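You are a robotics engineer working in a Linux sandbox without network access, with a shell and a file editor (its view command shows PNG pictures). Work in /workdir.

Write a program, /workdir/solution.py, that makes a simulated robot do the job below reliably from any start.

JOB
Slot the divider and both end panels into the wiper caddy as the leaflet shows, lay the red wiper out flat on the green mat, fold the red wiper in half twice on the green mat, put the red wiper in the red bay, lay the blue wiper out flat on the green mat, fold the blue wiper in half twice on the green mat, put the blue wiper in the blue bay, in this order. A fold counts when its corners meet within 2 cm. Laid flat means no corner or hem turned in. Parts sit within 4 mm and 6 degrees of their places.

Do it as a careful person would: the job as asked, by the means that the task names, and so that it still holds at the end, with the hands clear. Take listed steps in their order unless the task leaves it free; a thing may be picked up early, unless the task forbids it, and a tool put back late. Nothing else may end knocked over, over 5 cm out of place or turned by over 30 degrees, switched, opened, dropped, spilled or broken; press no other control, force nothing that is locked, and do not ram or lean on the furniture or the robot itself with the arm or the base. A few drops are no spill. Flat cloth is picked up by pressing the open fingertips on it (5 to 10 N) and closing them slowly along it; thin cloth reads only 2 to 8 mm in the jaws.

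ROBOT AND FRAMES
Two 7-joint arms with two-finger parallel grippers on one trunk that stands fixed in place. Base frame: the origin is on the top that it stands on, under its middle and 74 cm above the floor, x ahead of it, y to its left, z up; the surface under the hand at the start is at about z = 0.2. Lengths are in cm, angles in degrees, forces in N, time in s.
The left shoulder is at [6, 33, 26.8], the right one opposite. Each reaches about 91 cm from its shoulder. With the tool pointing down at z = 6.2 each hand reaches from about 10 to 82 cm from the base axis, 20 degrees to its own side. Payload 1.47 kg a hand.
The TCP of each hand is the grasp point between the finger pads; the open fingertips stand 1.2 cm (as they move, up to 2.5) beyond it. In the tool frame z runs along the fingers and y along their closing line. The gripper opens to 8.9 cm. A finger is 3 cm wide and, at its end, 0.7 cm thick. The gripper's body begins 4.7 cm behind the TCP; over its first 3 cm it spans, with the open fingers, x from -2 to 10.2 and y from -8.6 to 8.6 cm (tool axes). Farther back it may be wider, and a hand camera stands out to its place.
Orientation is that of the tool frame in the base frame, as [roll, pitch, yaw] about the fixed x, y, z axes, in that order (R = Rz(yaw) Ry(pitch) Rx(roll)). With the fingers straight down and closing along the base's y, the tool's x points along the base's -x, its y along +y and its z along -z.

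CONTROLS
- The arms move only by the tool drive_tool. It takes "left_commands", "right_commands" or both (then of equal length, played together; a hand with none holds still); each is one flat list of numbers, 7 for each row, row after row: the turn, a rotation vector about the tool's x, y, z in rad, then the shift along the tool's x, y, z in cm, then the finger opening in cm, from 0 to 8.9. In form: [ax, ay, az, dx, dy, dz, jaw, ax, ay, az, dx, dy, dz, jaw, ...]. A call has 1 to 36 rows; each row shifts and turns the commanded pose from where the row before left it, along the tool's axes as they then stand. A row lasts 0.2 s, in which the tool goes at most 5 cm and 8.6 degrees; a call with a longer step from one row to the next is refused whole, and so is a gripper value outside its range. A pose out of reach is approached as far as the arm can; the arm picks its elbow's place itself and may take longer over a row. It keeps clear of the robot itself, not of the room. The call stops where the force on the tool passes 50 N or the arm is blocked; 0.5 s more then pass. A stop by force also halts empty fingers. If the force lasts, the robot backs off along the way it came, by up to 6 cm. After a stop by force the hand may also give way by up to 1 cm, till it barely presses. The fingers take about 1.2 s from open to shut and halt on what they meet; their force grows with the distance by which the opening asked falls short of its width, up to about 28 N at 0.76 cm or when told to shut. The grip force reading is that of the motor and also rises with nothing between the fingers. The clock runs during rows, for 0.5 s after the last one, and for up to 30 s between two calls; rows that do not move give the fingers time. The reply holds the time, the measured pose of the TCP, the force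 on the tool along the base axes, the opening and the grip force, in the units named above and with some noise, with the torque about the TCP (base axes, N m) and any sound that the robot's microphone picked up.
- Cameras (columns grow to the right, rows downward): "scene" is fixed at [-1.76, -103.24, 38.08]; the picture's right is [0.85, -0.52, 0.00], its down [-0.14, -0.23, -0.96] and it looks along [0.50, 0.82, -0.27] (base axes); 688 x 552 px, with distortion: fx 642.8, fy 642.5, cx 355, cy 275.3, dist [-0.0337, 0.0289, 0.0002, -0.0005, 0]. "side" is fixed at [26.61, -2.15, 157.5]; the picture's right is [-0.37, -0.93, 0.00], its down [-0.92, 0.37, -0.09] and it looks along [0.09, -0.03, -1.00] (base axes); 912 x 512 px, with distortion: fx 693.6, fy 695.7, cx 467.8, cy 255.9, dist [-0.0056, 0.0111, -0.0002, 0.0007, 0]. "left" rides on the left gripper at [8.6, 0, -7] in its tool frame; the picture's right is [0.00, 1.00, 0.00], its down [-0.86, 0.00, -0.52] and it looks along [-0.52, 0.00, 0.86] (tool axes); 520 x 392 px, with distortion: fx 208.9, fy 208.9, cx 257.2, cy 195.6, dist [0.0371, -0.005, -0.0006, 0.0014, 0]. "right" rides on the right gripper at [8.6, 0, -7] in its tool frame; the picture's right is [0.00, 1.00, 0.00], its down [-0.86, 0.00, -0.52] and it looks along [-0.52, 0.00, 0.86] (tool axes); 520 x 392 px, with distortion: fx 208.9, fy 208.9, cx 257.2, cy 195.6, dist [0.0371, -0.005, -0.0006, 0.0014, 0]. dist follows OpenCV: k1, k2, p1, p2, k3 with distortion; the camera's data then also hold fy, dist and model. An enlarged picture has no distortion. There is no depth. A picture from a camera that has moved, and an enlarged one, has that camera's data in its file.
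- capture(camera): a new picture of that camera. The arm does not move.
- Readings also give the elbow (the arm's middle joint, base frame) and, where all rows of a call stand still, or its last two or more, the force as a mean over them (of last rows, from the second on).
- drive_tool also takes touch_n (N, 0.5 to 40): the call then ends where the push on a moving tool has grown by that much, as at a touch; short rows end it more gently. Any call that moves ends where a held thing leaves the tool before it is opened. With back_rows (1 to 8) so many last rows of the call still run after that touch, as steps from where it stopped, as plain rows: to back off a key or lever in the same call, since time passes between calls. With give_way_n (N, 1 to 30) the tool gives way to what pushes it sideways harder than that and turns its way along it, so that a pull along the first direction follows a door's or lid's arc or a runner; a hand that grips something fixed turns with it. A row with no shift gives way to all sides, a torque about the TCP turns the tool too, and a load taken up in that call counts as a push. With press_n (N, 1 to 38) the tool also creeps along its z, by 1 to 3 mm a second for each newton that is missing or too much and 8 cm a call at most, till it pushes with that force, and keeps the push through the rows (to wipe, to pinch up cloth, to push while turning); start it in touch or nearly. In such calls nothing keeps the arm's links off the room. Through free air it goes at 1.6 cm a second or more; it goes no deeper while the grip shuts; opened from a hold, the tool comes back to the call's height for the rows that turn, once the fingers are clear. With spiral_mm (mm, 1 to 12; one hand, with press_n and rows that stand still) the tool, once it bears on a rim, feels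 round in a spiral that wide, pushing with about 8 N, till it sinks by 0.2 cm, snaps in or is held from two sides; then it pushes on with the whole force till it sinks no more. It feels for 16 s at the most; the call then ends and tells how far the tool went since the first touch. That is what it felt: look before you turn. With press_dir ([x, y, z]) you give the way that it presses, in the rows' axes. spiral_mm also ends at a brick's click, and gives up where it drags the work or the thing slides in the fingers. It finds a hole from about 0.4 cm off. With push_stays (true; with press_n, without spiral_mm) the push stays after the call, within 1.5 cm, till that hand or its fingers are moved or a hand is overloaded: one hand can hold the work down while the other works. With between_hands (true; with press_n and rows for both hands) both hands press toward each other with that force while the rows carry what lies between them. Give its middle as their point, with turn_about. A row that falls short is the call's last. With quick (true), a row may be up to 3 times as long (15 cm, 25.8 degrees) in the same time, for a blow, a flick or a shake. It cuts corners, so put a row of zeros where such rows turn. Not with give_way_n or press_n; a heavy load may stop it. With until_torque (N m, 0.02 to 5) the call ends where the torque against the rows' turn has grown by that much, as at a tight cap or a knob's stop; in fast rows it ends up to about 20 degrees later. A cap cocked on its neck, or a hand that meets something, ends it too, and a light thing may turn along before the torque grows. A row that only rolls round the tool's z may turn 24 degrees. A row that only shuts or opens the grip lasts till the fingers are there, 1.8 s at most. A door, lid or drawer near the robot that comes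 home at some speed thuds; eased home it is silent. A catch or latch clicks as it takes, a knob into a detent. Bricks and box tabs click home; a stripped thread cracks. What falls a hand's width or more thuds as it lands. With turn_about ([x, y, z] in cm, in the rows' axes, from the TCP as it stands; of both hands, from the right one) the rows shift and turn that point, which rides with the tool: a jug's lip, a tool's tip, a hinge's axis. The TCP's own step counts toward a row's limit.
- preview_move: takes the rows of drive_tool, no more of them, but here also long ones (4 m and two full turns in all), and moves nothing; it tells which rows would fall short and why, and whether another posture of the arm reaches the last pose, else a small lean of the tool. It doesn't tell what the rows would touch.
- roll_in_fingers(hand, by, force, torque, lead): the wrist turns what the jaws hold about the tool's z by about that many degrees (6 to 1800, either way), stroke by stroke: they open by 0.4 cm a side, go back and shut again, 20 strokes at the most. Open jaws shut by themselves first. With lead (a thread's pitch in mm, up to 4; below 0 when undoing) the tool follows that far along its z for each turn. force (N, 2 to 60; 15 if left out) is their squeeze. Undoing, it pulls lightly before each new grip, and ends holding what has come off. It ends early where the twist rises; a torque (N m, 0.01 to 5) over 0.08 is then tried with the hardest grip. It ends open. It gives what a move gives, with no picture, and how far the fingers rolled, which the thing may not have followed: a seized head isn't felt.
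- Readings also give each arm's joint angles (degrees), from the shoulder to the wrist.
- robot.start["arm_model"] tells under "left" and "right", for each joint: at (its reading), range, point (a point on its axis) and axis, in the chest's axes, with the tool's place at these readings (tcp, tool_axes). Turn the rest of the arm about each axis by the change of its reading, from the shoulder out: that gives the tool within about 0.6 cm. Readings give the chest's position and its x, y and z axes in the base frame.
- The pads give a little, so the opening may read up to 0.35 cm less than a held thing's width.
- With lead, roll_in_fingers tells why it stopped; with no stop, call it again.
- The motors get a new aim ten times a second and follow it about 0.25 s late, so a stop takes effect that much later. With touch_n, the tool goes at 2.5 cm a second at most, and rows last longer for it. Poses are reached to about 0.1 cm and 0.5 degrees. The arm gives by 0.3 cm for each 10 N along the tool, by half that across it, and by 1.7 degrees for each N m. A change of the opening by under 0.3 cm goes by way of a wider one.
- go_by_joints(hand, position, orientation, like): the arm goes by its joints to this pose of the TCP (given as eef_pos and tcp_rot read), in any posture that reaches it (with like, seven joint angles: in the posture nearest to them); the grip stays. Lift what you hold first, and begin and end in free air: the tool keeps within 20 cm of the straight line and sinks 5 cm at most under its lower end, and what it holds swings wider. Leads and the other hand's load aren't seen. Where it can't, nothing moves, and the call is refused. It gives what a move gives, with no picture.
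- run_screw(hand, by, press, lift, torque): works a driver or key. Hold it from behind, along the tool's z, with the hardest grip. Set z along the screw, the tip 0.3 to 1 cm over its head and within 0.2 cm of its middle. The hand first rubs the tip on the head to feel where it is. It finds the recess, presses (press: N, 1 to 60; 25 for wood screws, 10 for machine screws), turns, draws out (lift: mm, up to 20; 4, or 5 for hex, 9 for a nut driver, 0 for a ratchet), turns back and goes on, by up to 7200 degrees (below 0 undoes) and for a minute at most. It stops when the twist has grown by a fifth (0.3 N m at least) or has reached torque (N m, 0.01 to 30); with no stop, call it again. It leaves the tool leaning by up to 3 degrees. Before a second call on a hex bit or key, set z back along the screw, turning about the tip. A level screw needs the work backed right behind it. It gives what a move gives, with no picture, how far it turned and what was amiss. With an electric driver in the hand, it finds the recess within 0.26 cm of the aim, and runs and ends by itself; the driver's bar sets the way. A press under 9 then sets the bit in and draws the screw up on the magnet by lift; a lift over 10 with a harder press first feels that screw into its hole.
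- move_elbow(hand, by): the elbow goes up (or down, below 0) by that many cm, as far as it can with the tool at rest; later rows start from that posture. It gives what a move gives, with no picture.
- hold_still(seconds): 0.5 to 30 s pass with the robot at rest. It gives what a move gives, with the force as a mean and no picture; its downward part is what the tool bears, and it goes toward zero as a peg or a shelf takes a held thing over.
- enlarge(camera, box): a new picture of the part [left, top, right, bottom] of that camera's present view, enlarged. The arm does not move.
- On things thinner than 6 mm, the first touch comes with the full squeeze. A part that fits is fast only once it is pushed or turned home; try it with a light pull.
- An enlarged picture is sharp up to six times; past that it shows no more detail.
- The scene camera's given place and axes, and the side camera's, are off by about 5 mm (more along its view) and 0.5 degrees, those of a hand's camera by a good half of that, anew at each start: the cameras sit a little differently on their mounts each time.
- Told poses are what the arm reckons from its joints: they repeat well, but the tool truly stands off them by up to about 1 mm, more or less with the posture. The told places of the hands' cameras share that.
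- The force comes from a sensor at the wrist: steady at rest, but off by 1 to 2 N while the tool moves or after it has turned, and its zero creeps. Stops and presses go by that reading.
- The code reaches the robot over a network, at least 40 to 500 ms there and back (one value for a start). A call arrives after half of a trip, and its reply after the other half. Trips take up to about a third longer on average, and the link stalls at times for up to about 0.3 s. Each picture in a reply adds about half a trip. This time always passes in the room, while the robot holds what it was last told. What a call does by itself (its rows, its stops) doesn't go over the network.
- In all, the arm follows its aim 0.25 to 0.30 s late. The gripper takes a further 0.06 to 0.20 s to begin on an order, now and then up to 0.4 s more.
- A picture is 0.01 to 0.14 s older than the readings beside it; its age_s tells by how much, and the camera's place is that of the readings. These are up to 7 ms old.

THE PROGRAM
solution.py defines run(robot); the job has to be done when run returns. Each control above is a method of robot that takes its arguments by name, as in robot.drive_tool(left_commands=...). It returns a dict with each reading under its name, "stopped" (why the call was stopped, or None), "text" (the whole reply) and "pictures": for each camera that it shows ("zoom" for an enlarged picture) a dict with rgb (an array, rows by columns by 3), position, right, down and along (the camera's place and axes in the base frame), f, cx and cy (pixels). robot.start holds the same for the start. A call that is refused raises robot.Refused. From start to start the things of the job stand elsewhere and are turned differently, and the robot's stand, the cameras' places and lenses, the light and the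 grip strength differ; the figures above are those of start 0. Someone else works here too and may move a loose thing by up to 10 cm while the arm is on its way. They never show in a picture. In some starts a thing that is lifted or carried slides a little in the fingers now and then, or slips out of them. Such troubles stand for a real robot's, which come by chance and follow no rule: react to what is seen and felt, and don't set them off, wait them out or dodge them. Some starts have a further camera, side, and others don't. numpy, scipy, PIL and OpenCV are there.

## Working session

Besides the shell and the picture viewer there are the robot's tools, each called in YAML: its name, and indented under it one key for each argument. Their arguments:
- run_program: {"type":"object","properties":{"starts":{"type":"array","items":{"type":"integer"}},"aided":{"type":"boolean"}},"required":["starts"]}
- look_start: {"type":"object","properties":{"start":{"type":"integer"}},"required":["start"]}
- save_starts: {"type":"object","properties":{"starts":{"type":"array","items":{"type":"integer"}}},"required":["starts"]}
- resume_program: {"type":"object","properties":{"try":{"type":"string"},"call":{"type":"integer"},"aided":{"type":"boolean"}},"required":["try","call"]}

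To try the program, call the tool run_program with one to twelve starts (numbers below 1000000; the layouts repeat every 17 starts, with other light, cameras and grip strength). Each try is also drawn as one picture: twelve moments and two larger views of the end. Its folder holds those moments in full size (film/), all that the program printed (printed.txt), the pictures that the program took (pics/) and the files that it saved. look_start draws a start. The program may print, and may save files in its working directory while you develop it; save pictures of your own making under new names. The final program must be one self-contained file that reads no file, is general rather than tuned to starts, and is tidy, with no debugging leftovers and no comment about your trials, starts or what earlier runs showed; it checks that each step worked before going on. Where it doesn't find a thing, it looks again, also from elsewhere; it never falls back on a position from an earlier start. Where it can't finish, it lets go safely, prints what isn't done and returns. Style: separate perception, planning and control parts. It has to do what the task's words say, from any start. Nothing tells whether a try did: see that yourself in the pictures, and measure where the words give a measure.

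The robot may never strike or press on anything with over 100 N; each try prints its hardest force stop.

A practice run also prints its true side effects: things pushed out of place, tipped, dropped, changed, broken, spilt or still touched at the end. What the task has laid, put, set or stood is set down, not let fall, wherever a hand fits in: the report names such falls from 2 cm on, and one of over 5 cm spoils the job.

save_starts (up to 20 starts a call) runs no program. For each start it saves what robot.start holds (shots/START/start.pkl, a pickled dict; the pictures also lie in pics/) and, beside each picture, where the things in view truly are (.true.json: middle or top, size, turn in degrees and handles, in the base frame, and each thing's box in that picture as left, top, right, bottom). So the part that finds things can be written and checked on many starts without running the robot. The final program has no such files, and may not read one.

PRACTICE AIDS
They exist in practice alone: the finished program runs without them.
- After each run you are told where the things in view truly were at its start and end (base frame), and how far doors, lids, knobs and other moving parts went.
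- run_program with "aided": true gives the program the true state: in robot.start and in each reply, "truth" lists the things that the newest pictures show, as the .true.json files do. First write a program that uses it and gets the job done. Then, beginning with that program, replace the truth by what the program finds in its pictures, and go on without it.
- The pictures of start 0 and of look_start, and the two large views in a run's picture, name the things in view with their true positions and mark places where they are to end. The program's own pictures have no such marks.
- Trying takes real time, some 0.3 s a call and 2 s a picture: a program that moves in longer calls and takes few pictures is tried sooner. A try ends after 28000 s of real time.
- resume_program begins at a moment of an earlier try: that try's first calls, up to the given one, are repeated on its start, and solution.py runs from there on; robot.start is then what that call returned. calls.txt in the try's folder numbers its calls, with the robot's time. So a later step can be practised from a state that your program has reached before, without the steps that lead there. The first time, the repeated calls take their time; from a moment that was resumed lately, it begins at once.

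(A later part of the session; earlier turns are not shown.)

```bash
cd /workdir && cat src/e_plan.py
```

```text
# ---------------------------------------------------------------- planning: reach and room

TRAVEL_HEIGHT = 15.0
TIP_ON_CLOTH = 2.9
LOOK_PITCH = 12.0


def azimuth(hand, xy):
    return float(heading(np.asarray(xy[:2]) - SHOULDER[hand]))


def wound(hand, xy, yaw):
    """The count of a yaw that lies in the middle turn of the wrist at a place."""
    middle = azimuth(hand, xy) + 180 * SIDE[hand]
    return middle + wrap(yaw - middle)


def twist(hand, p):
    return abs(p[3] - azimuth(hand, p) - 180 * SIDE[hand])


def strain(hand, p):
    """By how much a pose is too far (above 0) or too near (below 0) for the arm."""
    finger = attitude(p).apply([0, 0, 1.0])
    wrist = p[:3] - 26.9 * finger - lift(SHOULDER[hand], 26.8)
    sideways = wrist - (wrist @ finger) * finger
    far = norm(wrist - 7.6 * unit(sideways)) - 62.5
    return max(far, 0.0) + min(norm(wrist[:2]) - 19.0, 0.0)


def eased(hand, p):
    """The pose, leaned toward or away from the shoulder as far as the arm needs."""
    q = p.copy()
    for _ in range(15):
        excess = strain(hand, q)
        if excess == 0:
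            break
        q[4:6] += leaning(along(azimuth(hand, p)), -3 * np.sign(excess))
    return q


def hand_points(p):
    """Points on the outside of the hand."""
    tip, body = p[6] / 2 + 0.7, 6.3 + 0.26 * p[6]
    half = [(1.5, tip, 2.4), (-1.5, tip, 2.4), (1.8, tip + 2.6, -1.5), (-1.8, tip + 2.6, -1.5),
            (2, body, -4.7), (-2, body, -4.7), (10.2, 2.5, -4.7), (12, 2.5, -8),
            (4, 6.5, -12), (-4, 6.5, -12), (7, 7, -24), (-7, 7, -24)]
    return p[:3] + attitude(p).apply([(x, y * s, z) for x, y, z in half for s in (-1, 1)])


def arm_balls(hand, p):
    """Centres and radii of balls that enclose the hand, the wrist and half of the forearm."""
    body, shoulder = 3.0 + 0.26 * p[6], lift(SHOULDER[hand], 26.8)
    balls = np.array([(0, 0, 0, 1.6 + p[6] / 2), (0, body, -6.5, 3.4), (0, -body, -6.5, 3.4), (4.5, 0, -7, 3.2),
                      (9, 0, -7.5, 3.2), (0, 0, -13, 5.2), (0, 0, -19, 5.2), (0, 0, -25, 5.2)])
    centres = p[:3] + attitude(p).apply(balls[:, :3])
    finger, back = unit(p[:3] - centres[-1]), shoulder - centres[-1]
    wrist = centres[-1] + 7.6 * unit(back - (back @ finger) * finger)
    elbow = (wrist + shoulder) / 2 + [0, 0, np.sqrt(max(0.0, 32.5 ** 2 - norm(wrist - shoulder) ** 2 / 4))]
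    return np.vstack([centres, wrist + np.outer([0, 0.25, 0.5], elbow - wrist)]), np.append(balls[:, 3], [5.5] * 3)


def clearance(poses):
    """The least distance between the two arms at these poses."""
    (a, ra), (b, rb) = (arm_balls(hand, poses[hand]) for hand in HANDS)
    return (norm(a[:, None] - b) - ra[:, None] - rb).min()


def fouls(p, points, margin=0.4):
    """Whether any of the points lies in the hand."""
    x, y, z = attitude(p).inv().apply(points - p[:3]).T
    tip = p[6] / 2 + 0.7
    half = np.interp(-z, [-2.5, 1.5, 4.7], [tip, tip + 2.6, 6.3 + 0.26 * p[6]])
    body = (z < 2.5 + margin) & (np.abs(x) < 2 + margin) & (np.abs(y) < half + margin)
    return bool((body | ((z < margin - 4.7) & (x > 0) & (x < 12) & (np.abs(y) < 2.5 + margin))).any())


@dataclass
class Table:
    """What is known of the work place."""
    caddy: Frame = None
    mat: Mat = None
    sighted: dict = field(default_factory=dict)
    trail: np.ndarray = None
    furled: bool = False

    def in_leaflet(self, points, margin=0.6):
        local = self.mat.frame.into(points[..., :2])
        behind = local[..., 0] - self.mat.depth(local[..., 1]) - LEAFLET_SLOPE * points[..., 2]
        return ((behind > -margin) & (points[..., 2] < LEAFLET_TOP + margin)
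                & (local[..., 1] > LEAFLET_SPAN[0]) & (local[..., 1] < LEAFLET_SPAN[1]))

    def in_caddy(self, points, margin=0.6):
        local = np.abs(self.caddy.into(points[..., :2]))
        height = np.where(local[..., 0] > SLOT_PITCH - 2, CADDY_FLOOR + PANEL_HEIGHT["end panel"], CADDY_RIM)
        return (local < CADDY_HALF + margin).all(-1) & (points[..., 2] < height + margin)

    def roomy(self, p, caddy=True):
        """Whether the hand at this pose is clear of the leaflet and the caddy."""
        points = hand_points(p)
        return not ((self.mat and self.in_leaflet(points).any())
                    or (caddy and self.caddy and self.in_caddy(points).any()))

    def beside_caddy(self, xy):
        """Whether loose things of the job may lie at a place."""
        local = self.caddy.into(xy)
        return ((local[..., 1] > CADDY_HALF[1] + 1) & (local[..., 0] > -42) & (local[..., 0] < 32)
                & ~self.in_leaflet(lift(xy, 0.0), margin=0.0))

    def free_span(self):
        """The free stretch of the mat along its y."""
        wall = self.mat.frame.into(self.caddy.out([[-CADDY_HALF[0], CADDY_HALF[1]], CADDY_HALF]))
        return wall[:, 1].max(), 0.0

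    def spot(self, width=WIPER):
        """Where a wiper is to lie open, as nearly between the arms as can be, and half the mat's depth there."""
        low, high = self.free_span()
        y = max(min(self.mat.frame.into([30.0, 0.0])[1], high - width / 2 - 1.5), low + 22.5)
        depth = min(self.mat.depth(y - WIPER / 2), self.mat.depth(y + WIPER / 2))
        return Frame(self.mat.frame.out([depth / 2, y]), self.mat.frame.angle), depth / 2

    def on_mat(self, outline, slack=0.6):
        local = self.mat.frame.into(outline.points)
        return local[:, 0].min() > -slack and local[:, 1].max() < slack


def viewpoint(hand, target, height, yaw):
    """A pose from which the hand's camera looks down on a place, from aside if the arm needs that."""
    back = -along(azimuth(hand, target))
    upright = attitude(pose(target, 0, yaw, OPEN, leaning(along(yaw), LOOK_PITCH)))
    for aside in (0, 4, -4, 8, -8, 12, -12, 16, 20, 25, 30, 35):
        rotation = Rotation.from_rotvec(lift(leaning(back, np.degrees(np.arctan2(aside, height))), 0), degrees=True) * upright
        position = lift(target + aside * back, height) - rotation.apply(CAMERA_AT)
        p = pose_from(position, rotation, pose(target, 0, wound(hand, position, yaw), OPEN))
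        if strain(hand, p) == 0:
            break
    return p


def resting(hand):
    xy = SHOULDER[hand] + [26.0, 21.0 * SIDE[hand]]
    return pose(xy, 32.0, azimuth(hand, xy) + 170 * SIDE[hand], OPEN)


def outside(hand, p, radius):
    """The pose, moved away from the arm's base till it is at least so far from it."""
    offset = p[:2] - SHOULDER[hand]
    return moved(p, max(0.0, radius - norm(offset)) * unit(offset))


def route(hand, start, goal, height=TRAVEL_HEIGHT, aside=0.0):
    """Up, out to the arm's own side if asked, round its base and down: always six poses."""
    up, over = moved(start, z=max(start[2], height)), moved(goal, z=max(goal[2], height))
    radius = min(norm(up[:2] - SHOULDER[hand]), norm(over[:2] - SHOULDER[hand]), 30.0)
    away, beside = (outside(hand, moved(p, (0.0, SIDE[hand] * aside)), radius) for p in (up, over))
    for p, near in ((away, up), (beside, over)):
        p[3] += azimuth(hand, p) - azimuth(hand, near) if twist(hand, p) > max(160, twist(hand, near)) else 0.0
    return [up, away, outside(hand, (away + beside) / 2, radius), beside, over, goal]


# ---------------------------------------------------------------- planning: panels

SLOTS = (("divider", 0.0), ("end panel", SLOT_PITCH), ("end panel", -SLOT_PITCH))
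GRIP_DEPTH = {"divider": 0.5, "end panel": 2.0}
PANEL_JAW, CARRY_OVER = 3.0, 9.8
PANEL_HOLDS = ((0, 0.0), (12, 0.0), (-12, 0.0), (24, 1.2), (-20, -0.8), (34, 2.2), (12, 4.5), (24, 5.0), (36, 5.5),
               (-12, -4.5), (48, 6.5))


def panel_grip(hand, panel, flip, pitch, offset):
    yaw = wound(hand, panel.frame.origin, panel.frame.angle + flip)
    depth = GRIP_DEPTH[panel.kind] * (1.0 if pitch < 30 else 0.6)
    return pose(panel.frame.origin + offset * along(yaw), panel.top - depth, yaw, PANEL_JAW, leaning(along(yaw), pitch))


def seated(table, kind, slot):
    return Panel(kind, Frame(table.caddy.out([slot, 0.0]), table.caddy.angle + 90), CADDY_FLOOR)


def way_into_slot(place, goal, end):
    """Dip one lower corner of the panel into the slot, draw it up to the wall, level the panel and lower it."""
    u = end * along(goal.frame.angle)
    corner, rim, way = lift(goal.frame.origin + PANEL_HALF * u, goal.floor), CADDY_RIM - CADDY_FLOOR, []
    for angle, slide, height in ((6, -0.35, rim + 1.0), (6, -0.35, rim - 0.6), (6, 0.18, rim - 0.6),
                                 (0, 0.2, rim - 0.6), (0, 0.0, rim - 0.9), (0, 0.0, -1.0)):
        turn = Rotation.from_rotvec(lift(leaning(u, angle), 0), degrees=True)
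        position = corner + turn.apply(place[:3] - corner) + lift(slide * u, height)
        way.append(pose_from(position, turn * attitude(place), moved(place, jaw=0.0)))
    return way


def set_aside(table, panel, others):
    """The panel as it would stand at the freest place of the mat."""
    mat, (low, high) = table.mat.frame, table.free_span()
    places = [Panel(panel.kind, Frame(mat.out([x, y]), mat.angle + turn))
              for x in (11.0, 17.0) for y in np.arange(low + 12, high - 8, 4.0) for turn in (0, 90)]
    return max(places, key=lambda place: min(15.0, *map(place.distance, others)) - norm(place.frame.origin - panel.frame.origin) / 20)


def transfers(table, panel, goal, others):
    """Ways to take a panel to a goal, as (hand, flip at the pick, flip at the goal, pitch, offset), easiest first."""
    ways = []
    for hand, take, put, (pitch, offset) in itertools.product(HANDS, (0, 180), (0, 180), PANEL_HOLDS):
        ends = panel_grip(hand, panel, take, pitch, offset), panel_grip(hand, goal, put, pitch, offset)
        if (all(table.roomy(p, caddy=False) and twist(hand, p) < 160 and abs(strain(hand, p)) < 4 for p in ends)
                and not any(fouls(ends[0], other.ridge()) for other in others)):
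            cost = (abs(pitch) / 6 + abs(offset) / 2 + abs(ends[0][3] - ends[1][3]) / 90 + 3 * (hand == "left")
                    + sum(abs(strain(hand, p)) + max(0, twist(hand, p) - 110) / 15 for p in ends))
            ways.append((cost, (hand, take, put, pitch, offset)))
    return [way for _, way in sorted(ways, key=lambda way: way[0])]


# ---------------------------------------------------------------- planning: wipers

TIP = 2.5
PINCH_INSET = 1.8
HEM_PINCH, TIP_PINCH, END_PINCH = (4.2, 3.0), (4.4, 3.3), (4.0, 2.8)
STRIP, STRIP_LEAN, STRIP_INSET = 1.2, 18.0, 1.7
DIVERGE = 0.12
SPINE_PINCH = (5.2, 4.0)
BAY_WAY = ((-13.0, 23.0), (-12.0, 16.0), (-4.0, 12.0), (2.0, 9.0), (4.6, 6.5), (4.0, 4.9))


def fingertips_at(hand, xy, z, yaw, jaw, tilt=(0.0, 0.0)):
    """A pose, leaned as far as the arm needs, with the fingertips where an upright hand would have them."""
    p = eased(hand, pose(xy, z, yaw, jaw, tilt))
    p[:3] -= TIP * (attitude(p).apply([0, 0, 1.0]) + [0, 0, 1])
    p[2] += np.sin(np.radians(norm(p[4:6])))
    return p


def rolled(p, tilt):
    """The pose, tilted about its fingertips."""
    q = p.copy()
    q[4:6] += tilt
    q[:3] += TIP * (attitude(p).apply([0, 0, 1.0]) - attitude(q).apply([0, 0, 1.0]))
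    return q


@dataclass
class Pinch:
    """Where the jaws shut on a wiper, which way its edge lies from there, and how far off that is."""
    place: np.ndarray
    outward: np.ndarray
    width: float
    depth: float
    splay: float = 0.0
    layered: bool = False

    @property
    def held(self):
        """How much cloth lies between the inner finger and the edge."""
        return self.depth + self.width / 2


def hem_pinch(point, u, inward, size, inset=PINCH_INSET, splay=0.0):
    return Pinch(point + inset * u + size[1] * inward, -inward, *size, splay)


def tip_pinch(tip):
    return Pinch(tip.point + TIP_PINCH[1] * tip.inward, -tip.inward, *TIP_PINCH)


def pair_pinches(first, second, is_hem):
    """Pinches at two tips: across the hem between them at a square corner, else across the tip."""
    u = unit(second.point - first.point)
    return [hem_pinch(tip.point, arm, side * across(arm), HEM_PINCH) if is_hem and tip.angle > 68 and arm @ u * side > 0.87
            else tip_pinch(tip) for tip, arm, side in ((first, first.forward, 1), (second, second.backward, -1))]


@dataclass
class Hold:
    """Both hands on one edge of a wiper. Its frame has y along that edge."""
    frame: Frame
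    pinches: dict
    yaws: dict
    spread: float = 0.0

    def offset(self, hand):
        y = self.frame.into(self.pinches[hand].place)[1]
        return y + np.sign(y) * self.spread

    def turn(self, frame):
        return wrap(frame.angle - self.frame.angle)

    def pose(self, hand, frame, x, z, lean=0.0, jaw=0.0):
        y = self.offset(hand)
        tilt = leaning(along(frame.angle + 90), np.sign(y) * self.pinches[hand].splay) + leaning(along(frame.angle), lean)
        return fingertips_at(hand, frame.out([x, y]), z, self.yaws[hand] + self.turn(frame), jaw, tilt)

    def paths(self, frame, way):
        """The hands' paths that take the held edge through (x, z) or (x, z, lean) in a frame."""
        return {hand: [self.pose(hand, frame, *stage) for stage in way] for hand in HANDS}

    def grips(self):
        return {hand: self.pose(hand, self.frame, 0.0, TIP_ON_CLOTH, jaw=pinch.width) for hand, pinch in self.pinches.items()}

    def lifting(self, frame, x, lean=0.0):
        """From the pinch to hanging free over a place."""
        between = Frame((self.frame.origin + frame.origin) / 2, self.frame.angle + self.turn(frame) / 2)
        stages = (self.frame, 0.0, 7.0), (between, 0.0, 18.0), (frame, 0.0, 30.0), (frame, x, 30.0, lean)
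        return {hand: [self.pose(hand, *stage) for stage in stages] for hand in HANDS}

    def outward(self, frame):
        return {hand: along(heading(pinch.outward) + self.turn(frame)) for hand, pinch in self.pinches.items()}

    def gap(self):
        return abs(self.offset("left") - self.offset("right"))


def holds(frame, pinches):
    """The holds with these pinches, those with the cameras outboard first."""
    options = []
    for hand, pinch in pinches.items():
        outboard = frame.angle - 90 * np.sign(frame.into(pinch.place)[1])
        yaws = [wound(hand, frame.origin, heading(pinch.outward) + flip) for flip in (90, -90)]
        options.append(sorted(yaws, key=lambda yaw: max(100, abs(wrap(yaw - outboard))) + twist(hand, pose(frame.origin, 0, yaw, 0)) / 9))
    return [Hold(frame, pinches, dict(zip(pinches, yaws))) for yaws in itertools.product(*options)]


def abreast(pinches, angle):
    """The holds that come side by side when turned to an angle, each with the way that their edge then faces."""
    found = []
    for direction, (right, left) in ((1, pinches), (-1, pinches[::-1])):
        turn = float(wrap(heading(left.place - right.place) - 90 - angle))
        if abs(turn) < 105 and norm(left.place - right.place) > 9:
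            frame = Frame((left.place + right.place) / 2, angle + turn)
            found += [(hold, direction) for hold in holds(frame, {"left": left, "right": right})]
    return sorted(found, key=lambda option: abs(option[0].frame.angle - angle) - 15 * option[1])


def laying_ways(room, direction, is_hem):
    """Ways (x, z, lean) to lower a hanging wiper and draw it along the mat, longest drag first."""
    length = WIPER - HEM_PINCH[1]
    if direction > 0:
        end = room - 2.5 if is_hem else 8.0
        styles = [(room - 4 - length - drag, end, lean, -16.0 * is_hem) for drag, lean in ((4, 8), (4, 22), (1, 22), (-2, 30))]
    else:
        land = 1.2 - room
        styles = [(land, land + length + drag, 0.0, 0.0) for drag in (4.5, 2.5, 0.5, -2.5)]
    return [[(direction * x, z, lean) for x, z, lean in
             ((land, 30.0, first), (land, 26.5, first), (land + 4, 24.0, first), (end - 2.5, 9.0, last),
              (end, 6.0, last), (end, 3.4, last))] for land, end, first, last in styles]


def kite_way(table, hand, grip, outward, direction):
    """One hand's path that hangs a wiper from a corner and lays it out along the mat."""
    spot, _ = table.spot()
    low, _ = table.free_span()
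    wall = low - table.mat.frame.into(spot.origin)[1]
    tail, head = (wall + 3.0, wall + 39.0) if direction > 0 else (wall + 46.5, wall + 9.5)
    turn = wrap(spot.angle + 90 * direction - heading(outward))
    yaw = wound(hand, spot.origin, grip[3] + turn)
    raised = grip[:2] + [min(0.0, 0.6 * (spot.origin[0] - grip[0])), 0.0]
    way = [(grip[:2], 8.0, grip[3]), (raised, 30.0, grip[3]), ([spot.origin[0], raised[1]], 44.0, (grip[3] + yaw) / 2),
           (spot.out([0, tail - direction]), 44.0, yaw), (spot.out([0, tail]), 37.0, yaw),
           (spot.out([0, tail + 8 * direction]), 31.0, yaw), (spot.out([0, head - 2 * direction]), 8.0, yaw),
           (spot.out([0, head]), 6.0, yaw), (spot.out([0, head - 2 * direction]), 3.4, yaw)]
    return [eased(hand, pose(xy, z, a, 0.0)) for xy, z, a in way]


FOLD_OUT = ((0.0, 26.5), (4.0, 24.5), (14.5, 21.2), (24.7, 12.3), (16.7, 12.0))
FOLD_BACK = ((5.0, 11.0), (2.0, 8.0), (-0.8, 5.2), (0.0, 3.4))


def edge_frame(first, second):
    """The frame of the edge between two corners that follow each other, with x into the cloth."""
    return Frame((first.point + second.point) / 2, float(heading(second.point - first.point)) + 90)


def hem_holds(first, second):
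    """Holds on the hem between two corners that follow each other."""
    edge, u = edge_frame(first, second), unit(second.point - first.point)
    pinches = [hem_pinch(corner.point, way, across(u), HEM_PINCH) for corner, way in ((first, u), (second, -u))]
    pinches.sort(key=lambda pinch: -pinch.place[1])
    return holds(Frame(edge.out([HEM_PINCH[1], 0.0]), edge.angle), dict(zip(HANDS, pinches)))[:3]


def end_holds(first, second, spineward):
    """Holds on a short end of a wiper folded once. The hands are close, so they lean apart."""
    edge = edge_frame(first, second)
    hems, spine = sorted((first.point, second.point), key=lambda point: point @ spineward)
    u, inward, found = unit(spine - hems), along(edge.angle), []
    for splays, order in itertools.product(END_SPLAYS, (HANDS, HANDS[::-1])):
        pinches = (replace(hem_pinch(hems, u, inward, END_PINCH, STRIP_INSET, splays[0]), layered=True),
                   hem_pinch(spine, -u, inward, END_PINCH, 2.1, splays[1]))
        found += holds(Frame(edge.out([END_PINCH[1], 0.0]), edge.angle), dict(zip(order, pinches)))[:1]
    return found


END_SPLAYS = ((8.0, 8.0), (12.0, 4.0), (4.0, 12.0), (12.0, 12.0))


def stowing_ways(table, colour, spine, outward):
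    """One hand's grip on the middle of a folded wiper's spine and its way into the bay, easiest first."""
    width, depth = SPINE_PINCH
    place, options = spine - (depth - width / 2) * outward, []
    for hand, flip, side in itertools.product(HANDS, (90, -90), (90, -90)):
        yaw = wound(hand, place, heading(outward) + flip)
        bay = Frame(table.caddy.out([BAY_AT[colour], 0.0]), table.caddy.angle + side)
        turned = wound(hand, bay.origin, bay.angle + flip)
        grip = fingertips_at(hand, place, TIP_ON_CLOTH, yaw, width, leaning(outward, 2.5))
        shut = spine - depth * outward
        way = [fingertips_at(hand, shut + s * outward, z, yaw, 0.0) for s, z in ((0.5, 6.0), (1.0, 23.0))]
        way += [fingertips_at(hand, bay.out([s, 0.0]), z, turned, 0.0) for s, z in BAY_WAY]
        if table.roomy(grip) and all(twist(hand, p) < 165 and table.roomy(p, caddy=False) for p in [grip, *way]):
            cost = abs(turned - yaw) + 10 * norm(way[-1][4:6]) + 10 * norm(grip[4:6]) + twist(hand, way[-1]) / 4
            options.append((cost + norm(bay.origin - SHOULDER[hand]), hand, grip, way, along(bay.angle)))
    return [option[1:] for option in sorted(options, key=lambda option: option[0])]
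```

```bash
cd /workdir && cat src/f_rig.py
```

```text
# ---------------------------------------------------------------- control: arms and cameras

ZOOM_BOX = [90, 0, 430, 256]
PINCH_PRESS = 7.0
ARMS_APART = 2.4


def rows_of(poses):
    rows = []
    for a, b in zip(poses, poses[1:]):
        back = attitude(a).inv()
        rows += [*(back * attitude(b)).as_rotvec(), *back.apply(b[:3] - a[:3]), np.clip(b[6], 0, OPEN)]
    return [float(value) for value in rows]


class Rig:
    """Moves the arms through poses, and takes pictures."""

    def __init__(self, robot):
        self.robot, self.reply, self.at = robot, robot.start, {}
        self.errors = {hand: np.zeros(6) for hand in HANDS}
        self.eyes = [hand for hand in ("right", "left") if is_usable(robot.start["pictures"][hand])]
        for hand in HANDS:
            winding = SIDE[hand] * (180 + self.reply[hand + "_joint angles"][6])
            self.at[hand] = pose((0, 0), 0, azimuth(hand, self.reply[hand + "_eef_pos"]) + winding,
                                 min(OPEN, self.opening(hand)))
            self.at[hand] = self.measured(hand)

    def measured(self, hand):
        rotation = Rotation.from_euler("xyz", self.reply[hand + "_tcp_rot"], degrees=True)
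        return pose_from(self.reply[hand + "_eef_pos"], rotation, self.at[hand])

    def opening(self, hand):
        return self.reply[hand + "_opening"]

    def wrench(self, hand):
        """The force (N) and the torque (N cm) on a tool."""
        return np.array([self.reply[hand + "_force"], 100 * np.asarray(self.reply[hand + "_moment"])])

    def holds(self, hand):
        return self.at[hand][6] == 0 and self.opening(hand) > 0.08

    def steps(self, paths, speed, turn, rows=0):
        """The paths, cut into steps that the hands take together."""
        poses = {hand: [self.at[hand]] for hand in paths}
        for goals in zip(*(np.atleast_2d(path) for path in paths.values())):
            gaps = [goal - poses[hand][-1] for hand, goal in zip(paths, goals)]
            count = max(max(norm(gap[:3]) / speed, (abs(gap[3]) + norm(gap[4:6])) / turn, abs(gap[6]) / OPEN) for gap in gaps)
            count = max(rows, int(np.ceil(count - 1e-3)))
            for hand, gap, goal in zip(paths, gaps, goals):
                poses[hand] += [goal - gap * k / count for k in reversed(range(count))]
        return {hand: path if len(path) > 1 else path * 2 for hand, path in poses.items()}

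    def apart(self, paths):
        """How near the arms come to each other on the paths; starting out from nearer than usual is allowed for."""
        poses = self.steps(paths, speed=4.0, turn=15.0)
        gaps = [clearance({**self.at, **dict(zip(poses, step))}) for step in zip(*poses.values())]
        return min(gaps) + max(0.0, ARMS_APART + 0.3 - gaps[0])

    def can(self, paths):
        """Whether the arms reach all of the paths without meeting each other."""
        if self.apart(paths) < ARMS_APART:
            return False
        poses = self.steps(paths, speed=40.0, turn=70.0)
        try:
            reply = self.robot.preview_move(**{hand + "_commands": rows_of(poses[hand][:37]) for hand in paths})
        except self.robot.Refused:
            return False
        return "fall short" not in reply["text"]

    def move(self, paths, speed=4.5, turn=8.0, rows=0, **options):
        """Follow the paths; tells whether a wanted touch ended the move."""
        if self.apart(paths) < ARMS_APART / 2:
            raise Trouble("the arms would come too close to each other")
        poses = self.steps(paths, speed, turn, rows)
        for first in range(0, len(next(iter(poses.values()))) - 1, 36):
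            part = {hand: poses[hand][first:first + 37] for hand in paths}
            try:
                self.reply = self.robot.drive_tool(**{hand + "_commands": rows_of(part[hand]) for hand in part}, **options)
            except self.robot.Refused as refusal:
                raise Trouble(f"a move was refused: {refusal}") from refusal
            stopped, missed = self.reply["stopped"], False
            for hand in part:
                self.at[hand] = part[hand][-1].copy()
                there = self.measured(hand)
                off = norm(there[:3] - self.at[hand][:3]) > 1.2 or norm(there[3:6] - self.at[hand][3:6]) > 6
                missed |= off and "press_n" not in options
                if stopped or off or "press_n" in options:
                    self.at[hand] = there
            if stopped and "touch_n" in options and "left the tool" not in stopped:
                return True
            if stopped or missed:
                raise Trouble(stopped or "a pose was out of reach")
        return False

    def shift(self, hands, xy=(0.0, 0.0), dz=0.0, z=None, jaw=None, **options):
        return self.move({hand: moved(self.at[hand], xy, dz, z, jaw) for hand in hands}, **options)

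    def routes(self, goals, height=TRAVEL_HEIGHT):
        """Paths to the goals: straight, or by way of each arm's own side where that keeps the arms apart."""
        options = [{hand: route(hand, self.at[hand], goal, height, aside) for hand, goal in goals.items()}
                   for aside in (0.0, 14.0)]
        return max(options, key=lambda paths: round(min(self.apart(paths), ARMS_APART + 2), 1))

    def travel(self, goals, height=TRAVEL_HEIGHT):
        self.move(self.routes(goals, height))

    def make_room(self, hand, places):
        """Take the other hand out of the way if it is near any of the places."""
        other = OTHER[hand]
        nearest = max(SIDE[other] * place[1] for place in [self.at[hand], *places])
        if SIDE[other] * self.at[other][1] - nearest < 30 and norm(self.at[other][:2] - resting(other)[:2]) > 3:
            rest = resting(other)
            rest[3] = np.clip(self.at[other][3], rest[3] - 90, rest[3] + 90)
            self.travel({other: rest})

    def view(self, hand, box=ZOOM_BOX):
        if box is None:
            return View(self.robot.capture(camera=hand)["pictures"][hand], hand, self.errors[hand])
        return View(self.robot.enlarge(camera=hand, box=list(box))["pictures"]["zoom"], hand, self.errors[hand])

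    def look(self, table, target, height, yaws=(0, 90, 180, 270), hands=HANDS, box=ZOOM_BOX):
        """A picture of a place from above, by the camera that gets there most easily."""
        options = []
        for hand, yaw in itertools.product([h for h in self.eyes if h in hands] or self.eyes, yaws):
            p = viewpoint(hand, np.asarray(target, float), height, yaw)
            if table.roomy(p) and twist(hand, p) < 165:
                cost = (norm(p[:3] - self.at[hand][:3]) / 20 + abs(p[3] - self.at[hand][3]) / 40
                        + abs(norm(p[4:6]) - LOOK_PITCH) / 2 + max(0, twist(hand, p) - 130) / 10)
                options.append((cost, hand, p))
        for _, hand, p in sorted(options, key=lambda option: option[0]):
            self.make_room(hand, [p])
            if self.can(self.routes({hand: p})):
                self.travel({hand: p})
                self.shift([hand])
                return self.view(hand, box)
        raise Trouble("no camera gets a view of the place")

    # ------------------------------------------------------------ control: panels in the fingers

    def take_panel(self, hand, grip):
        self.travel({hand: moved(grip, dz=7.0)})
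        if self.move({hand: grip}, speed=1.0, touch_n=8.0):
            raise Trouble("the fingers met something at a panel")
        self.shift([hand], jaw=0.0)
        self.shift([hand], rows=2)
        if not self.holds(hand):
            raise Trouble("the fingers missed a panel")

    def release_panel(self, hand):
        self.shift([hand], jaw=2.5, rows=5)
        self.shift([hand], dz=9.0)

    def carry_panel(self, hand, goal, height):
        """Carry the held panel over to a pose and lower it there; tells whether it met something on the way down."""
        self.move({hand: route(hand, self.at[hand], goal, height)[:-1]}, speed=2.5, turn=6.0)
        self.shift([hand], rows=2)
        return self.move({hand: goal}, speed=0.5, touch_n=5.0)

    def slot_panel(self, hand, way):
        """Take the held panel along its way into a slot; tells whether it got all the way down."""
        if self.carry_panel(hand, way[0], way[-1][2] + 1.0 + CARRY_OVER) or self.move({hand: way[1]}, speed=0.3, touch_n=4.0):
            return False
        free, bottom = self.wrench(hand), way[-1]
        self.move({hand: way[2]}, rows=4, touch_n=8.0)
        self.move({hand: way[3:5]}, turn=1.0)
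        for _ in range(5):
            self.move({hand: bottom}, speed=0.4, touch_n=7.0)
            to_go = self.at[hand][2] - bottom[2] - 1.0
            if not 0.4 < to_go < 3.9:
                break
            ease = np.clip(0.02 * (self.wrench(hand) - free)[0, :2], -0.15, 0.15)
            self.shift([hand], ease, dz=0.1)
            bottom = moved(self.at[hand], z=bottom[2])
        return to_go < 0.8

    def stand_panel(self, hand, place):
        """Stand the held panel on the table again."""
        self.carry_panel(hand, moved(place, dz=3.0, jaw=0.0), place[2] + CARRY_OVER)
        self.move({hand: moved(place, dz=-1.0, jaw=0.0)}, speed=0.4, touch_n=8.0)
        self.release_panel(hand)

    # ------------------------------------------------------------ control: cloth in the fingers

    def touch_down(self, grips, force=PINCH_PRESS):
        """Set the fingertips on the cloth and press."""
        self.travel({hand: moved(p, dz=6.0) for hand, p in grips.items()})
        self.move({hand: [moved(p, dz=1.5), p] for hand, p in grips.items()}, speed=2.5, rows=2)
        self.shift(grips, rows=3, press_n=force)

    def pinch(self, grips, outward):
        """Pinch up the cloth; a hand that comes up empty tries again a little farther in."""
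        for deeper, wider in ((0.0, 0.0), (0.5, -0.6), (1.6, 1.4)):
            self.touch_down({hand: moved(p, -deeper * outward[hand], jaw=p[6] + wider) for hand, p in grips.items()})
            self.shift(grips, dz=-0.01, jaw=0.0, rows=9, press_n=PINCH_PRESS)
            grips = {hand: grips[hand] for hand in self.empty_handed(grips)}
            if not grips:
                return
            self.shift(grips, dz=2.0, jaw=3.0)
        raise Trouble("the pinch missed the cloth")

    def empty_handed(self, hands):
        """Lift a little; gives the hands that hold nothing."""
        self.shift(hands, rows=2)
        with contextlib.suppress(Trouble):
            self.shift(hands, dz=1.2, rows=3)
        return [hand for hand in hands if not self.holds(hand)]

    def sweep_up(self, hand, grip, outward):
        """Pinch with the inner finger at rest, so that the outer one pushes all layers of an edge up against it."""
        self.touch_down({hand: grip})
        shut = moved(self.at[hand], -outward * grip[6] / 2, jaw=0.0)
        shut[4:6] += leaning(outward, 2.5)
        self.move({hand: shut}, rows=10, press_n=7.0)
        if self.empty_handed([hand]):
            raise Trouble("the pinch missed the cloth")

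    def tauten(self, most, force=2.5):
        """Draw the hands apart till the cloth between them pulls; gives how far each one went."""
        gap = self.at["left"][:2] - self.at["right"][:2]
        self.move({hand: moved(self.at[hand], SIDE[hand] * most * unit(gap)) for hand in HANDS}, speed=0.3, touch_n=force)
        if not all(self.holds(hand) for hand in HANDS):
            raise Trouble("the wiper slipped from a hand")
        return (norm(self.at["left"][:2] - self.at["right"][:2]) - norm(gap)) / 2 - 0.1

    def release_cloth(self, hands):
        self.shift(hands, jaw=3.0, rows=4)
        self.shift(hands, dz=6.0)

    def smooth_out(self, outward, width):
        """Open on the mat, the inner finger at rest, so that the outer one irons the pinch flat."""
        self.shift(outward, rows=3, press_n=4.0)
        self.move({hand: moved(self.at[hand], way * width / 2, jaw=width) for hand, way in outward.items()},
                  rows=10, press_n=4.0)
        self.shift(outward, dz=6.0)

    def stroke(self, starts, ends):
        """Slide the uppermost layer of cloth with the fingertips."""
        self.touch_down(starts, force=4.0)
        self.move({hand: self.at[hand] + ends[hand] - starts[hand] for hand in starts}, speed=0.5, press_n=4.0)
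        self.shift(starts, dz=6.0)
```

```bash
cd /workdir && cat src/g_job.py
```

```text
# ---------------------------------------------------------------- the job: survey and assembly

class Job:
    def __init__(self, robot):
        self.rig, self.table = Rig(robot), Table()
        self.loose = []

    def retry(self, step, *arguments, tries=3):
        for attempt in range(tries):
            try:
                return step(*arguments)
            except Trouble as trouble:
                self.let_go()
                if attempt == tries - 1:
                    raise trouble

    def let_go(self):
        """Set down whatever the hands hold, open them and lift them clear."""
        rig = self.rig
        shut = [hand for hand in HANDS if rig.at[hand][6] < 2.0]
        holding = [hand for hand in shut if rig.opening(hand) > 0.08]
        steps = []
        if holding and self.table.mat:
            spot, _ = self.table.spot()
            middle = np.mean([rig.at[hand][:2] for hand in holding], 0)
            if max(rig.at[hand][2] for hand in holding) > 7:
                steps.append(lambda: rig.shift(holding, z=32.0, speed=2.5))
                steps.append(lambda: rig.shift(holding, spot.origin - middle, speed=2.5))
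            steps.append(lambda: rig.shift(holding, z=3.4, speed=0.5, touch_n=6.0))
        steps.append(lambda: shut and rig.shift(shut, jaw=3.5, rows=4))
        steps += [lambda hand=hand: rig.at[hand][2] < TRAVEL_HEIGHT and rig.shift([hand], z=TRAVEL_HEIGHT) for hand in HANDS]
        for step in steps:
            try:
                step()
            except Trouble:
                continue

    def survey(self):
        """Find the caddy, and by its labels the true place of each hand's camera."""
        rig, table, views = self.rig, self.table, []
        rig.travel({hand: viewpoint(hand, np.array([34.0, 30.0 * SIDE[hand]]), 44, 20 * SIDE[hand])
                    for hand in HANDS}, height=30.0)
        sightings = itertools.chain(
            (rig.view(hand, None) for hand in rig.eyes),
            (rig.look(table, (36.0, y), 44, box=None) for y in (-45.0, -15.0, 15.0, 45.0)))
        table.caddy = next(filter(None, map(find_caddy, sightings)), None)
        if table.caddy is None:
            raise Trouble("the caddy was not found")
        for hand in rig.eyes:
            stations = ((90, 27), (180, 36), (270, 27)) if hand == rig.eyes[0] else ((90, 32),)
            for turn, height in stations:
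                try:
                    views.append(rig.look(table, table.caddy.origin, height, [table.caddy.angle + SIDE[hand] * turn], [hand]))
                except Trouble:
                    continue
                if len(views) == 1:
                    table.caddy = find_caddy(views[0]) or table.caddy
        table.caddy, errors = fit_caddy(views, table.caddy, hands=sorted({view.hand for view in views}))
        rig.errors.update(errors)

    def look_over_mat(self, shift=0.0):
        """Measure the mat and find the panels that stand about."""
        rig, table = self.rig, self.table
        views = [rig.look(table, table.caddy.out([-9.0 + shift, 27.0 + 5 * k]), 40,
                          [table.caddy.angle + turn, table.caddy.angle + turn + 180], box=None)
                 for k, turn in enumerate((270, 0))]
        table.mat = find_mat(views, table.caddy)
        self.loose = find_panels(views, table.beside_caddy)

    def choose_panel(self, kind, slot):
        """A standing panel of a kind; for the far slot the farther one of two."""
        for shift in (0.0, -8.0, 6.0, -14.0, None):
            standing = [p for p in self.loose if p.score > 0.42]
            fitting = [p for p in standing if p.kind == kind]
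            if fitting and (shift is None or sum(p.kind == "divider" for p in standing) == (kind == "divider")):
                return max(fitting[:2 if slot > 0 else 1], key=lambda p: p.frame.origin[0])
            if shift is not None:
                with contextlib.suppress(Trouble):
                    self.look_over_mat(shift)
        raise Trouble(f"no standing {kind} was found")

    def inspect(self, hand, panel, yaw):
        """Look down on a panel; gives it as it stands now."""
        view = self.rig.look(self.table, panel.frame.origin - 2.5 * along(yaw), panel.top + 19.0,
                             [yaw, yaw + 180, yaw + 90, yaw - 90], [hand])
        return measure_panel(view, panel)

    def is_seated(self, kind, slot):
        """Look into the caddy, take up where it stands now, and tell whether the panel sits in its slot."""
        rig, table = self.rig, self.table
        view = rig.look(table, table.caddy.out([0.5 * slot, 0.0]), 33.0, [table.caddy.angle + 90, table.caddy.angle + 270])
        caddy = follow_caddy(view, table.caddy, "red" if slot < 0 else "blue")
        table.caddy, _ = fit_caddy([view], caddy)
        goal = seated(table, kind, slot)
        found = measure_panel(view, goal)
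        return (found.score > 0.3 and norm(found.frame.origin - goal.frame.origin) < 0.6
                and abs(wrap(found.frame.angle - goal.frame.angle, 180)) < 3)

    def plan_transfer(self, panel, goal, others, ends):
        """The hand, its hold on the panel, its pose at the pick and its way to the goal."""
        rig = self.rig
        for (hand, take, put, pitch, offset), end in itertools.product(transfers(self.table, panel, goal, others), ends):
            pick, place = panel_grip(hand, panel, take, pitch, offset), panel_grip(hand, goal, put, pitch, offset)
            way = way_into_slot(place, goal, end) if end else [place]
            rig.make_room(hand, [pick, place])
            if rig.can({hand: route(hand, rig.at[hand], pick) + route(hand, pick, way[0], place[2] + CARRY_OVER) + way[1:]}):
                return hand, (take, pitch, offset), pick, way
        return None

    def pick_up(self, panel, hand, hold, pick, way):
        """Look at the panel once more and take it; gives the pose of the pick."""
        panel = self.inspect(hand, panel, pick[3])
        if panel.score < 0.42:
            raise Trouble(f"the {panel.kind} has been moved")
        pick = panel_grip(hand, panel, *hold)
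        self.rig.make_room(hand, [pick, way[0]])
        self.rig.take_panel(hand, pick)
        return pick

    def clear_round(self, panel, others):
        """Stand the nearest of the other panels elsewhere."""
        for other in sorted(others, key=panel.distance):
            rest = [p for p in [panel, *others] if p is not other]
            plan = panel.distance(other) < 10 and self.plan_transfer(other, set_aside(self.table, other, rest), rest, (0,))
            if plan:
                self.pick_up(other, *plan)
                self.rig.stand_panel(plan[0], plan[3][0])
                return
        raise Trouble(f"the {panel.kind} is out of reach")

    def insert(self, kind, slot, ends):
        rig, panel = self.rig, self.choose_panel(kind, slot)
        others, self.loose = [p for p in self.loose if p is not panel and p.score > 0.42], []
        plan = self.plan_transfer(panel, seated(self.table, kind, slot), others, ends)
        if plan is None:
            self.clear_round(panel, others)
            return
        hand, way, pick = plan[0], plan[3], self.pick_up(panel, *plan)
        if not rig.slot_panel(hand, way):
            rig.stand_panel(hand, pick)
            raise Trouble(f"the {kind} does not go into its slot")
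        rig.release_panel(hand)
        self.loose = others

    def fit_panel(self, kind, slot):
        for ends in ((1, -1), (-1, 1)) * 3:
            try:
                self.insert(kind, slot, ends)
            except Trouble:
                self.let_go()
            if self.retry(self.is_seated, kind, slot):
                return
        raise Trouble(f"a {kind} is not in its slot")

    def assemble(self):
        for kind, slot in SLOTS:
            self.fit_panel(kind, slot)

    # ------------------------------------------------------------ the job: laying a wiper flat

    def see_wiper(self, colour):
        """The wiper's outline from above, looked for round the mat if it is not where it was."""
        rig, table = self.rig, self.table
        spot, _ = table.spot()
        beside = [table.mat.frame.out([x, 14.0]) for x in (12.0, 26.0)]
        places = [table.sighted[colour]] if colour in table.sighted else []
        for place in places + beside + [spot.origin, table.mat.frame.out([15.0, 30.0])]:
            outline = None
            for height in (40, 40, 48):
                try:
                    view = rig.look(table, place, height, spot.angle + np.arange(0, 360, 90), box=None)
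                except Trouble:
                    break
                outline = find_wiper(view, colour, table.beside_caddy)
                if outline is None:
                    break
                if outline.whole and norm(outline.middle - place) < 8:
                    outline = find_wiper(rig.view(view.hand, view.box_round(outline)), colour, table.beside_caddy) or outline
                    break
                place = outline.middle
            if outline is not None:
                table.sighted[colour] = outline.middle
                return outline
        raise Trouble(f"the {colour} wiper was not found")

    def workable(self, grips, paths):
        """Whether both hands get to their grips and along their paths."""
        rig, table = self.rig, self.table
        poses = [(hand, p) for hand in HANDS for p in [grips[hand], *paths[hand]]]
        if not all(table.roomy(p) and twist(hand, p) < 174 for hand, p in poses):
            return False
        routes = rig.routes({hand: moved(p, dz=6.0) for hand, p in grips.items()})
        return rig.can({hand: routes[hand] + [grips[hand]] + paths[hand] for hand in HANDS})

    def draw_out(self, colour, tips):
        """Hang the wiper from one tip and lay it out along the mat; gives the way to the end that trailed."""
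        rig, table = self.rig, self.table
        for pinch in map(tip_pinch, tips):
            options = []
            for hand, flip, direction in itertools.product(HANDS, (90, -90), (1, -1)):
                yaw = wound(hand, pinch.place, heading(pinch.outward) + flip)
                grip = pose(pinch.place, TIP_ON_CLOTH, yaw, pinch.width)
                way = kite_way(table, hand, grip, pinch.outward, direction)
                if strain(hand, grip) == 0 and all(table.roomy(p) and twist(hand, p) < 160 for p in [grip, *way]):
                    cost = (abs(way[-1][3] - yaw) + abs(yaw - rig.at[hand][3]) + 3 * norm(way[3][4:6])
                            + 10 * norm(way[-1][4:6]) + 2 * norm(pinch.place - SHOULDER[hand]))
                    options.append((cost, hand, grip, way, direction * along(table.mat.frame.angle + 90)))
            for _, hand, grip, way, ahead in sorted(options, key=lambda option: option[0]):
                rig.make_room(hand, way)
                if rig.can({hand: route(hand, rig.at[hand], grip) + way}):
                    rig.pinch({hand: grip}, {hand: pinch.outward})
                    table.sighted[colour], table.trail = (way[4][:2] + way[-1][:2]) / 2, None
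                    rig.move({hand: way[:4]}, speed=3.5)
                    rig.move({hand: way[4:]}, speed=2.2)
                    rig.release_cloth([hand])
                    table.trail, table.furled = -ahead, True
                    return
        raise Trouble("no tip of the wiper is in reach")

    def plan_spread(self, first, second, is_hem):
        """The hold on two tips, the way to lay the wiper from them and its frame; None if the arms can't."""
        spot, room = self.table.spot(WIPER if is_hem else 1.4 * WIPER)
        options = abreast(pair_pinches(first, second, is_hem), spot.angle)
        for style, (hold, direction) in itertools.product(range(4), options):
            hold.spread = 0.0
            grips = hold.grips()
            if any(norm(p[4:6]) > 1 for p in grips.values()):
                continue
            way = laying_ways(room, direction if is_hem else 1, is_hem)[style]
            lifting = hold.lifting(spot, way[0][0], way[0][2])
            hold.spread = max(0.0, (24.0 if is_hem else 32.0) - hold.gap()) / 2
            laying = hold.paths(spot, way)
            if self.workable(grips, {hand: lifting[hand] + laying[hand] for hand in HANDS}):
                return hold, way, spot
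        return None

    def hang(self, hold, frame, x, lean=0.0):
        """Let the pinched wiper hang free and taut between the hands."""
        most, hold.spread = hold.spread + 2.0, 0.0
        paths = hold.lifting(frame, x, lean)
        self.rig.move({hand: path[:1] for hand, path in paths.items()}, speed=2.0)
        self.rig.move({hand: path[1:] for hand, path in paths.items()}, speed=2.5, turn=5.0)
        hold.spread = self.rig.tauten(most)

    def spread(self, colour, hold, way, spot):
        rig, table = self.rig, self.table
        rig.pinch(replace(hold, spread=0.0).grips(), hold.outward(hold.frame))
        table.sighted[colour], table.trail = spot.origin, None
        self.hang(hold, spot, way[0][0], way[0][2])
        rig.move(hold.paths(spot, way[1:]), speed=1.8)
        rig.release_cloth(HANDS)
        table.trail, table.furled = np.sign(way[0][0]) * along(spot.angle), False

    def slide_sheet(self, colour, sheet, by):
        """Draw an open wiper along by the corners of its leading hem, which also rolls out the trailing one."""
        spot, _ = self.table.spot()
        leading = {"left": 2, "right": 1} if by > 0 else {"left": 3, "right": 0}
        starts = {}
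        for hand, corner in ((hand, sheet.corners[k]) for hand, k in leading.items()):
            yaw = spot.angle + SIDE[hand] * (20 if by > 0 else 180)
            starts[hand] = fingertips_at(hand, corner.point + 2.9 * corner.inward, TIP_ON_CLOTH, yaw, 0.4)
        aside = np.clip(-spot.into(sheet.frame.origin)[1], -abs(by) / 4, abs(by) / 4)
        for part in (1.0, 0.7):
            way = part * np.array([by, aside]) @ spot.axes
            ends = {hand: eased(hand, moved(p, way + SIDE[hand] * DIVERGE * norm(way) * spot.axes[1])) for hand, p in starts.items()}
            if self.workable(starts, {hand: [ends[hand]] for hand in HANDS}):
                self.rig.stroke(starts, ends)
                self.table.sighted[colour] = sheet.frame.origin + way
                return
        raise Trouble("the hem of the wiper is out of reach")

    def slide_for(self, sheet):
        """How far to slide a wiper that lies open and square, to centre it or to roll out a hem; 0 if that is no use."""
        (spot, room), trail = self.table.spot(), self.table.trail
        if not sheet.open or abs(sheet.frame.angle - spot.angle) > 12:
            return 0.0
        x = spot.into([corner.point for corner in sheet.corners])[:, 0]
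        if sheet.flat:
            by = 0.3 - x.mean()
        elif sheet.size[1] < WIPER - 1.5:
            return 0.0
        elif sheet.size[0] > WIPER - 0.8:
            by = 2.5 * np.sign(sheet.dents[3] - sheet.dents[1])
        elif trail is not None:
            by = np.sign(trail[0]) * np.clip(1.3 * np.ptp(sheet.frame.axes[0] @ sheet.shortfall.T) + 1.0, 3.0, 7.0)
        else:
            return 0.0
        by = np.clip(by, -room - 3.5 - x.min(), room - 0.4 - x.max())
        return by if abs(by) > 0.9 else 0.0

    def hang_and_lay(self, colour, outline, setbacks):
        """Lay the wiper anew from two tips, or else from one; after a setback from other tips than before."""
        for _, *pair in tip_pairs(outline, self.table.trail, self.table.furled)[setbacks:setbacks + 4]:
            plan = self.plan_spread(*pair)
            if plan:
                self.spread(colour, *plan)
                return
        self.draw_out(colour, likely_corners(outline, self.table.trail, setbacks))

    def flatten(self, colour, rounds=24):
        """Work on the wiper till it lies flat on the mat; gives it as it lies."""
        table, slides, setbacks = self.table, 0, 0
        table.trail = None
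        for _ in range(rounds):
            by = 0.0
            try:
                outline = self.see_wiper(colour)
                sheet = read_sheet(outline)
                if sheet.flat and table.on_mat(outline) and abs(sheet.frame.angle - table.mat.frame.angle) < 12:
                    return sheet
                by = self.slide_for(sheet) if slides < 3 + sheet.flat else 0.0
                slides = slides + 1 if by else 0
                if by:
                    self.slide_sheet(colour, sheet, by)
                else:
                    self.hang_and_lay(colour, outline, setbacks)
                setbacks = 0
            except Trouble:
                self.let_go()
                slides, setbacks = (4, 0) if by else (slides, setbacks + 1)
        raise Trouble(f"the {colour} wiper does not come to lie flat")

    # ------------------------------------------------------------ the job: folding and stowing

    def landed_end(self, colour, hold, frame, width):
        """The frame of the hanging wiper's lower end, which lies on the mat near the given frame."""
        rig, corners = self.rig, {}
        rig.shift(HANDS)
        for hand in HANDS:
            side = np.sign(hold.offset(hand))
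            view = rig.view(hand if hand in rig.eyes else OTHER[hand], None)
            outline = find_wiper(view, colour, lambda xy: norm(xy - frame.out([8.0, 0.0])) < 30)
            if outline is None:
                raise Trouble("the wiper is not in sight")
            corners[side] = outline.farthest(along(frame.angle + 180 - 45 * side), frame.out([0, side * width / 2]), 8.0)
        if abs(norm(corners[1].point - corners[-1].point) - width) > 2.5:
            raise Trouble("the lower end of the wiper did not land straight")
        landed = edge_frame(corners[1], corners[-1])
        return Frame(landed.origin, frame.angle + wrap(landed.angle - frame.angle))

    def fold(self, colour, options, width, short):
        """Hang the wiper from one end, lay the lower half down and double the upper half back on it."""
        rig = self.rig
        for hold, frame in options:
            paths = hold.lifting(frame, 0.0), hold.paths(frame, FOLD_OUT + ((9.0, 3.4),))
            if self.workable(hold.grips(), {hand: paths[0][hand] + paths[1][hand] for hand in HANDS}):
                break
        else:
            raise Trouble("the hands do not reach the end of the wiper")
        self.take_end(hold)
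        self.table.sighted[colour] = frame.out([12.0, 0.0])
        self.hang(hold, frame, 0.0)
        rig.move(hold.paths(frame, FOLD_OUT), speed=1.5)
        end = self.landed_end(colour, hold, Frame(frame.out([6.0, 0.0]), frame.angle), width)
        pinch = hold.pinches["left"]
        rig.move(hold.paths(end, [(pinch.held - 0.3 + short + x, z) for x, z in FOLD_BACK]), speed=1.5)
        rig.smooth_out(hold.outward(end), pinch.width - 0.2)
        self.table.sighted[colour] = end.out([WIPER / 4, 0.0])
        return end

    def take_end(self, hold):
        self.rig.pinch(hold.grips(), hold.outward(hold.frame))

    def fold_once(self, colour, sheet):
        """Fold the near half over, or else the far one; gives the frame of the hems, with x toward the spine."""
        spot, room = self.table.spot()
        near, far = hem_holds(sheet.corners[3], sheet.corners[0]), hem_holds(sheet.corners[1], sheet.corners[2])
        ways = [(near, shift - room, 0) for shift in (1.5, -0.5, 3.5, -2.5)] + [(far, room - shift, 180) for shift in (3.5, 1.2)]
        options = [(hold, Frame(spot.out([x, 0.0]), spot.angle + turn)) for found, x, turn in ways for hold in found
                   if all(norm(p[4:6]) < 1 for p in hold.grips().values())]
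        return self.fold(colour, options, WIPER, STRIP)

    def fold_again(self, colour, outline, spineward):
        table = self.table
        mat, (low, high) = table.mat.frame, table.free_span()
        corners = outline.box(outline.turn())
        x, middle = mat.into(outline.middle)[0], mat.into([35.0, 0.0])[1]
        options = []
        for side, first, second in ((1, corners[2], corners[3]), (-1, corners[0], corners[1])):
            y = np.clip(middle + 12 * side, *((low + 28.0, high + 2.0) if side > 0 else (low + 1.0, high - 24.0)))
            frame = Frame(mat.out([x, y]), mat.angle - 90 * side)
            options += [(hold, frame) for hold in end_holds(first, second, spineward)
                        if all(strain(hand, p) == 0 and abs(norm(p[4:6]) - hold.pinches[hand].splay) < 0.5
                               for hand, p in hold.grips().items())]
        options.sort(key=lambda option: sum(pinch.splay ** 2 for pinch in option[0].pinches.values()))
        return self.fold(colour, options, norm(corners[2].point - corners[3].point), 0.0)

    def stow(self, colour, outline, outward):
        """Take the folded wiper by its spine and lay it into its bay."""
        rig, table = self.rig, self.table
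        corners = outline.box(outline.turn())
        first, second = max(zip(corners, corners[1:] + corners[:1]), key=lambda side: (side[0].point + side[1].point) @ outward)
        spine = edge_frame(first, second)
        outward = -along(spine.angle)
        for hand, grip, way, ahead in stowing_ways(table, colour, spine.origin, outward):
            rig.make_room(hand, way)
            if rig.can({hand: route(hand, rig.at[hand], grip) + way}):
                rig.sweep_up(hand, grip, outward)
                rig.move({hand: way[:2]}, speed=2.0)
                rig.move({hand: way[2:3]}, speed=2.0, turn=5.0)
                rig.move({hand: way[3:]}, speed=1.2)
                rig.shift([hand], 1.2 * ahead, jaw=3.0, rows=5)
                rig.shift([hand], z=TRAVEL_HEIGHT + 3)
                return
        raise Trouble(f"the {colour} bay is out of reach")
```

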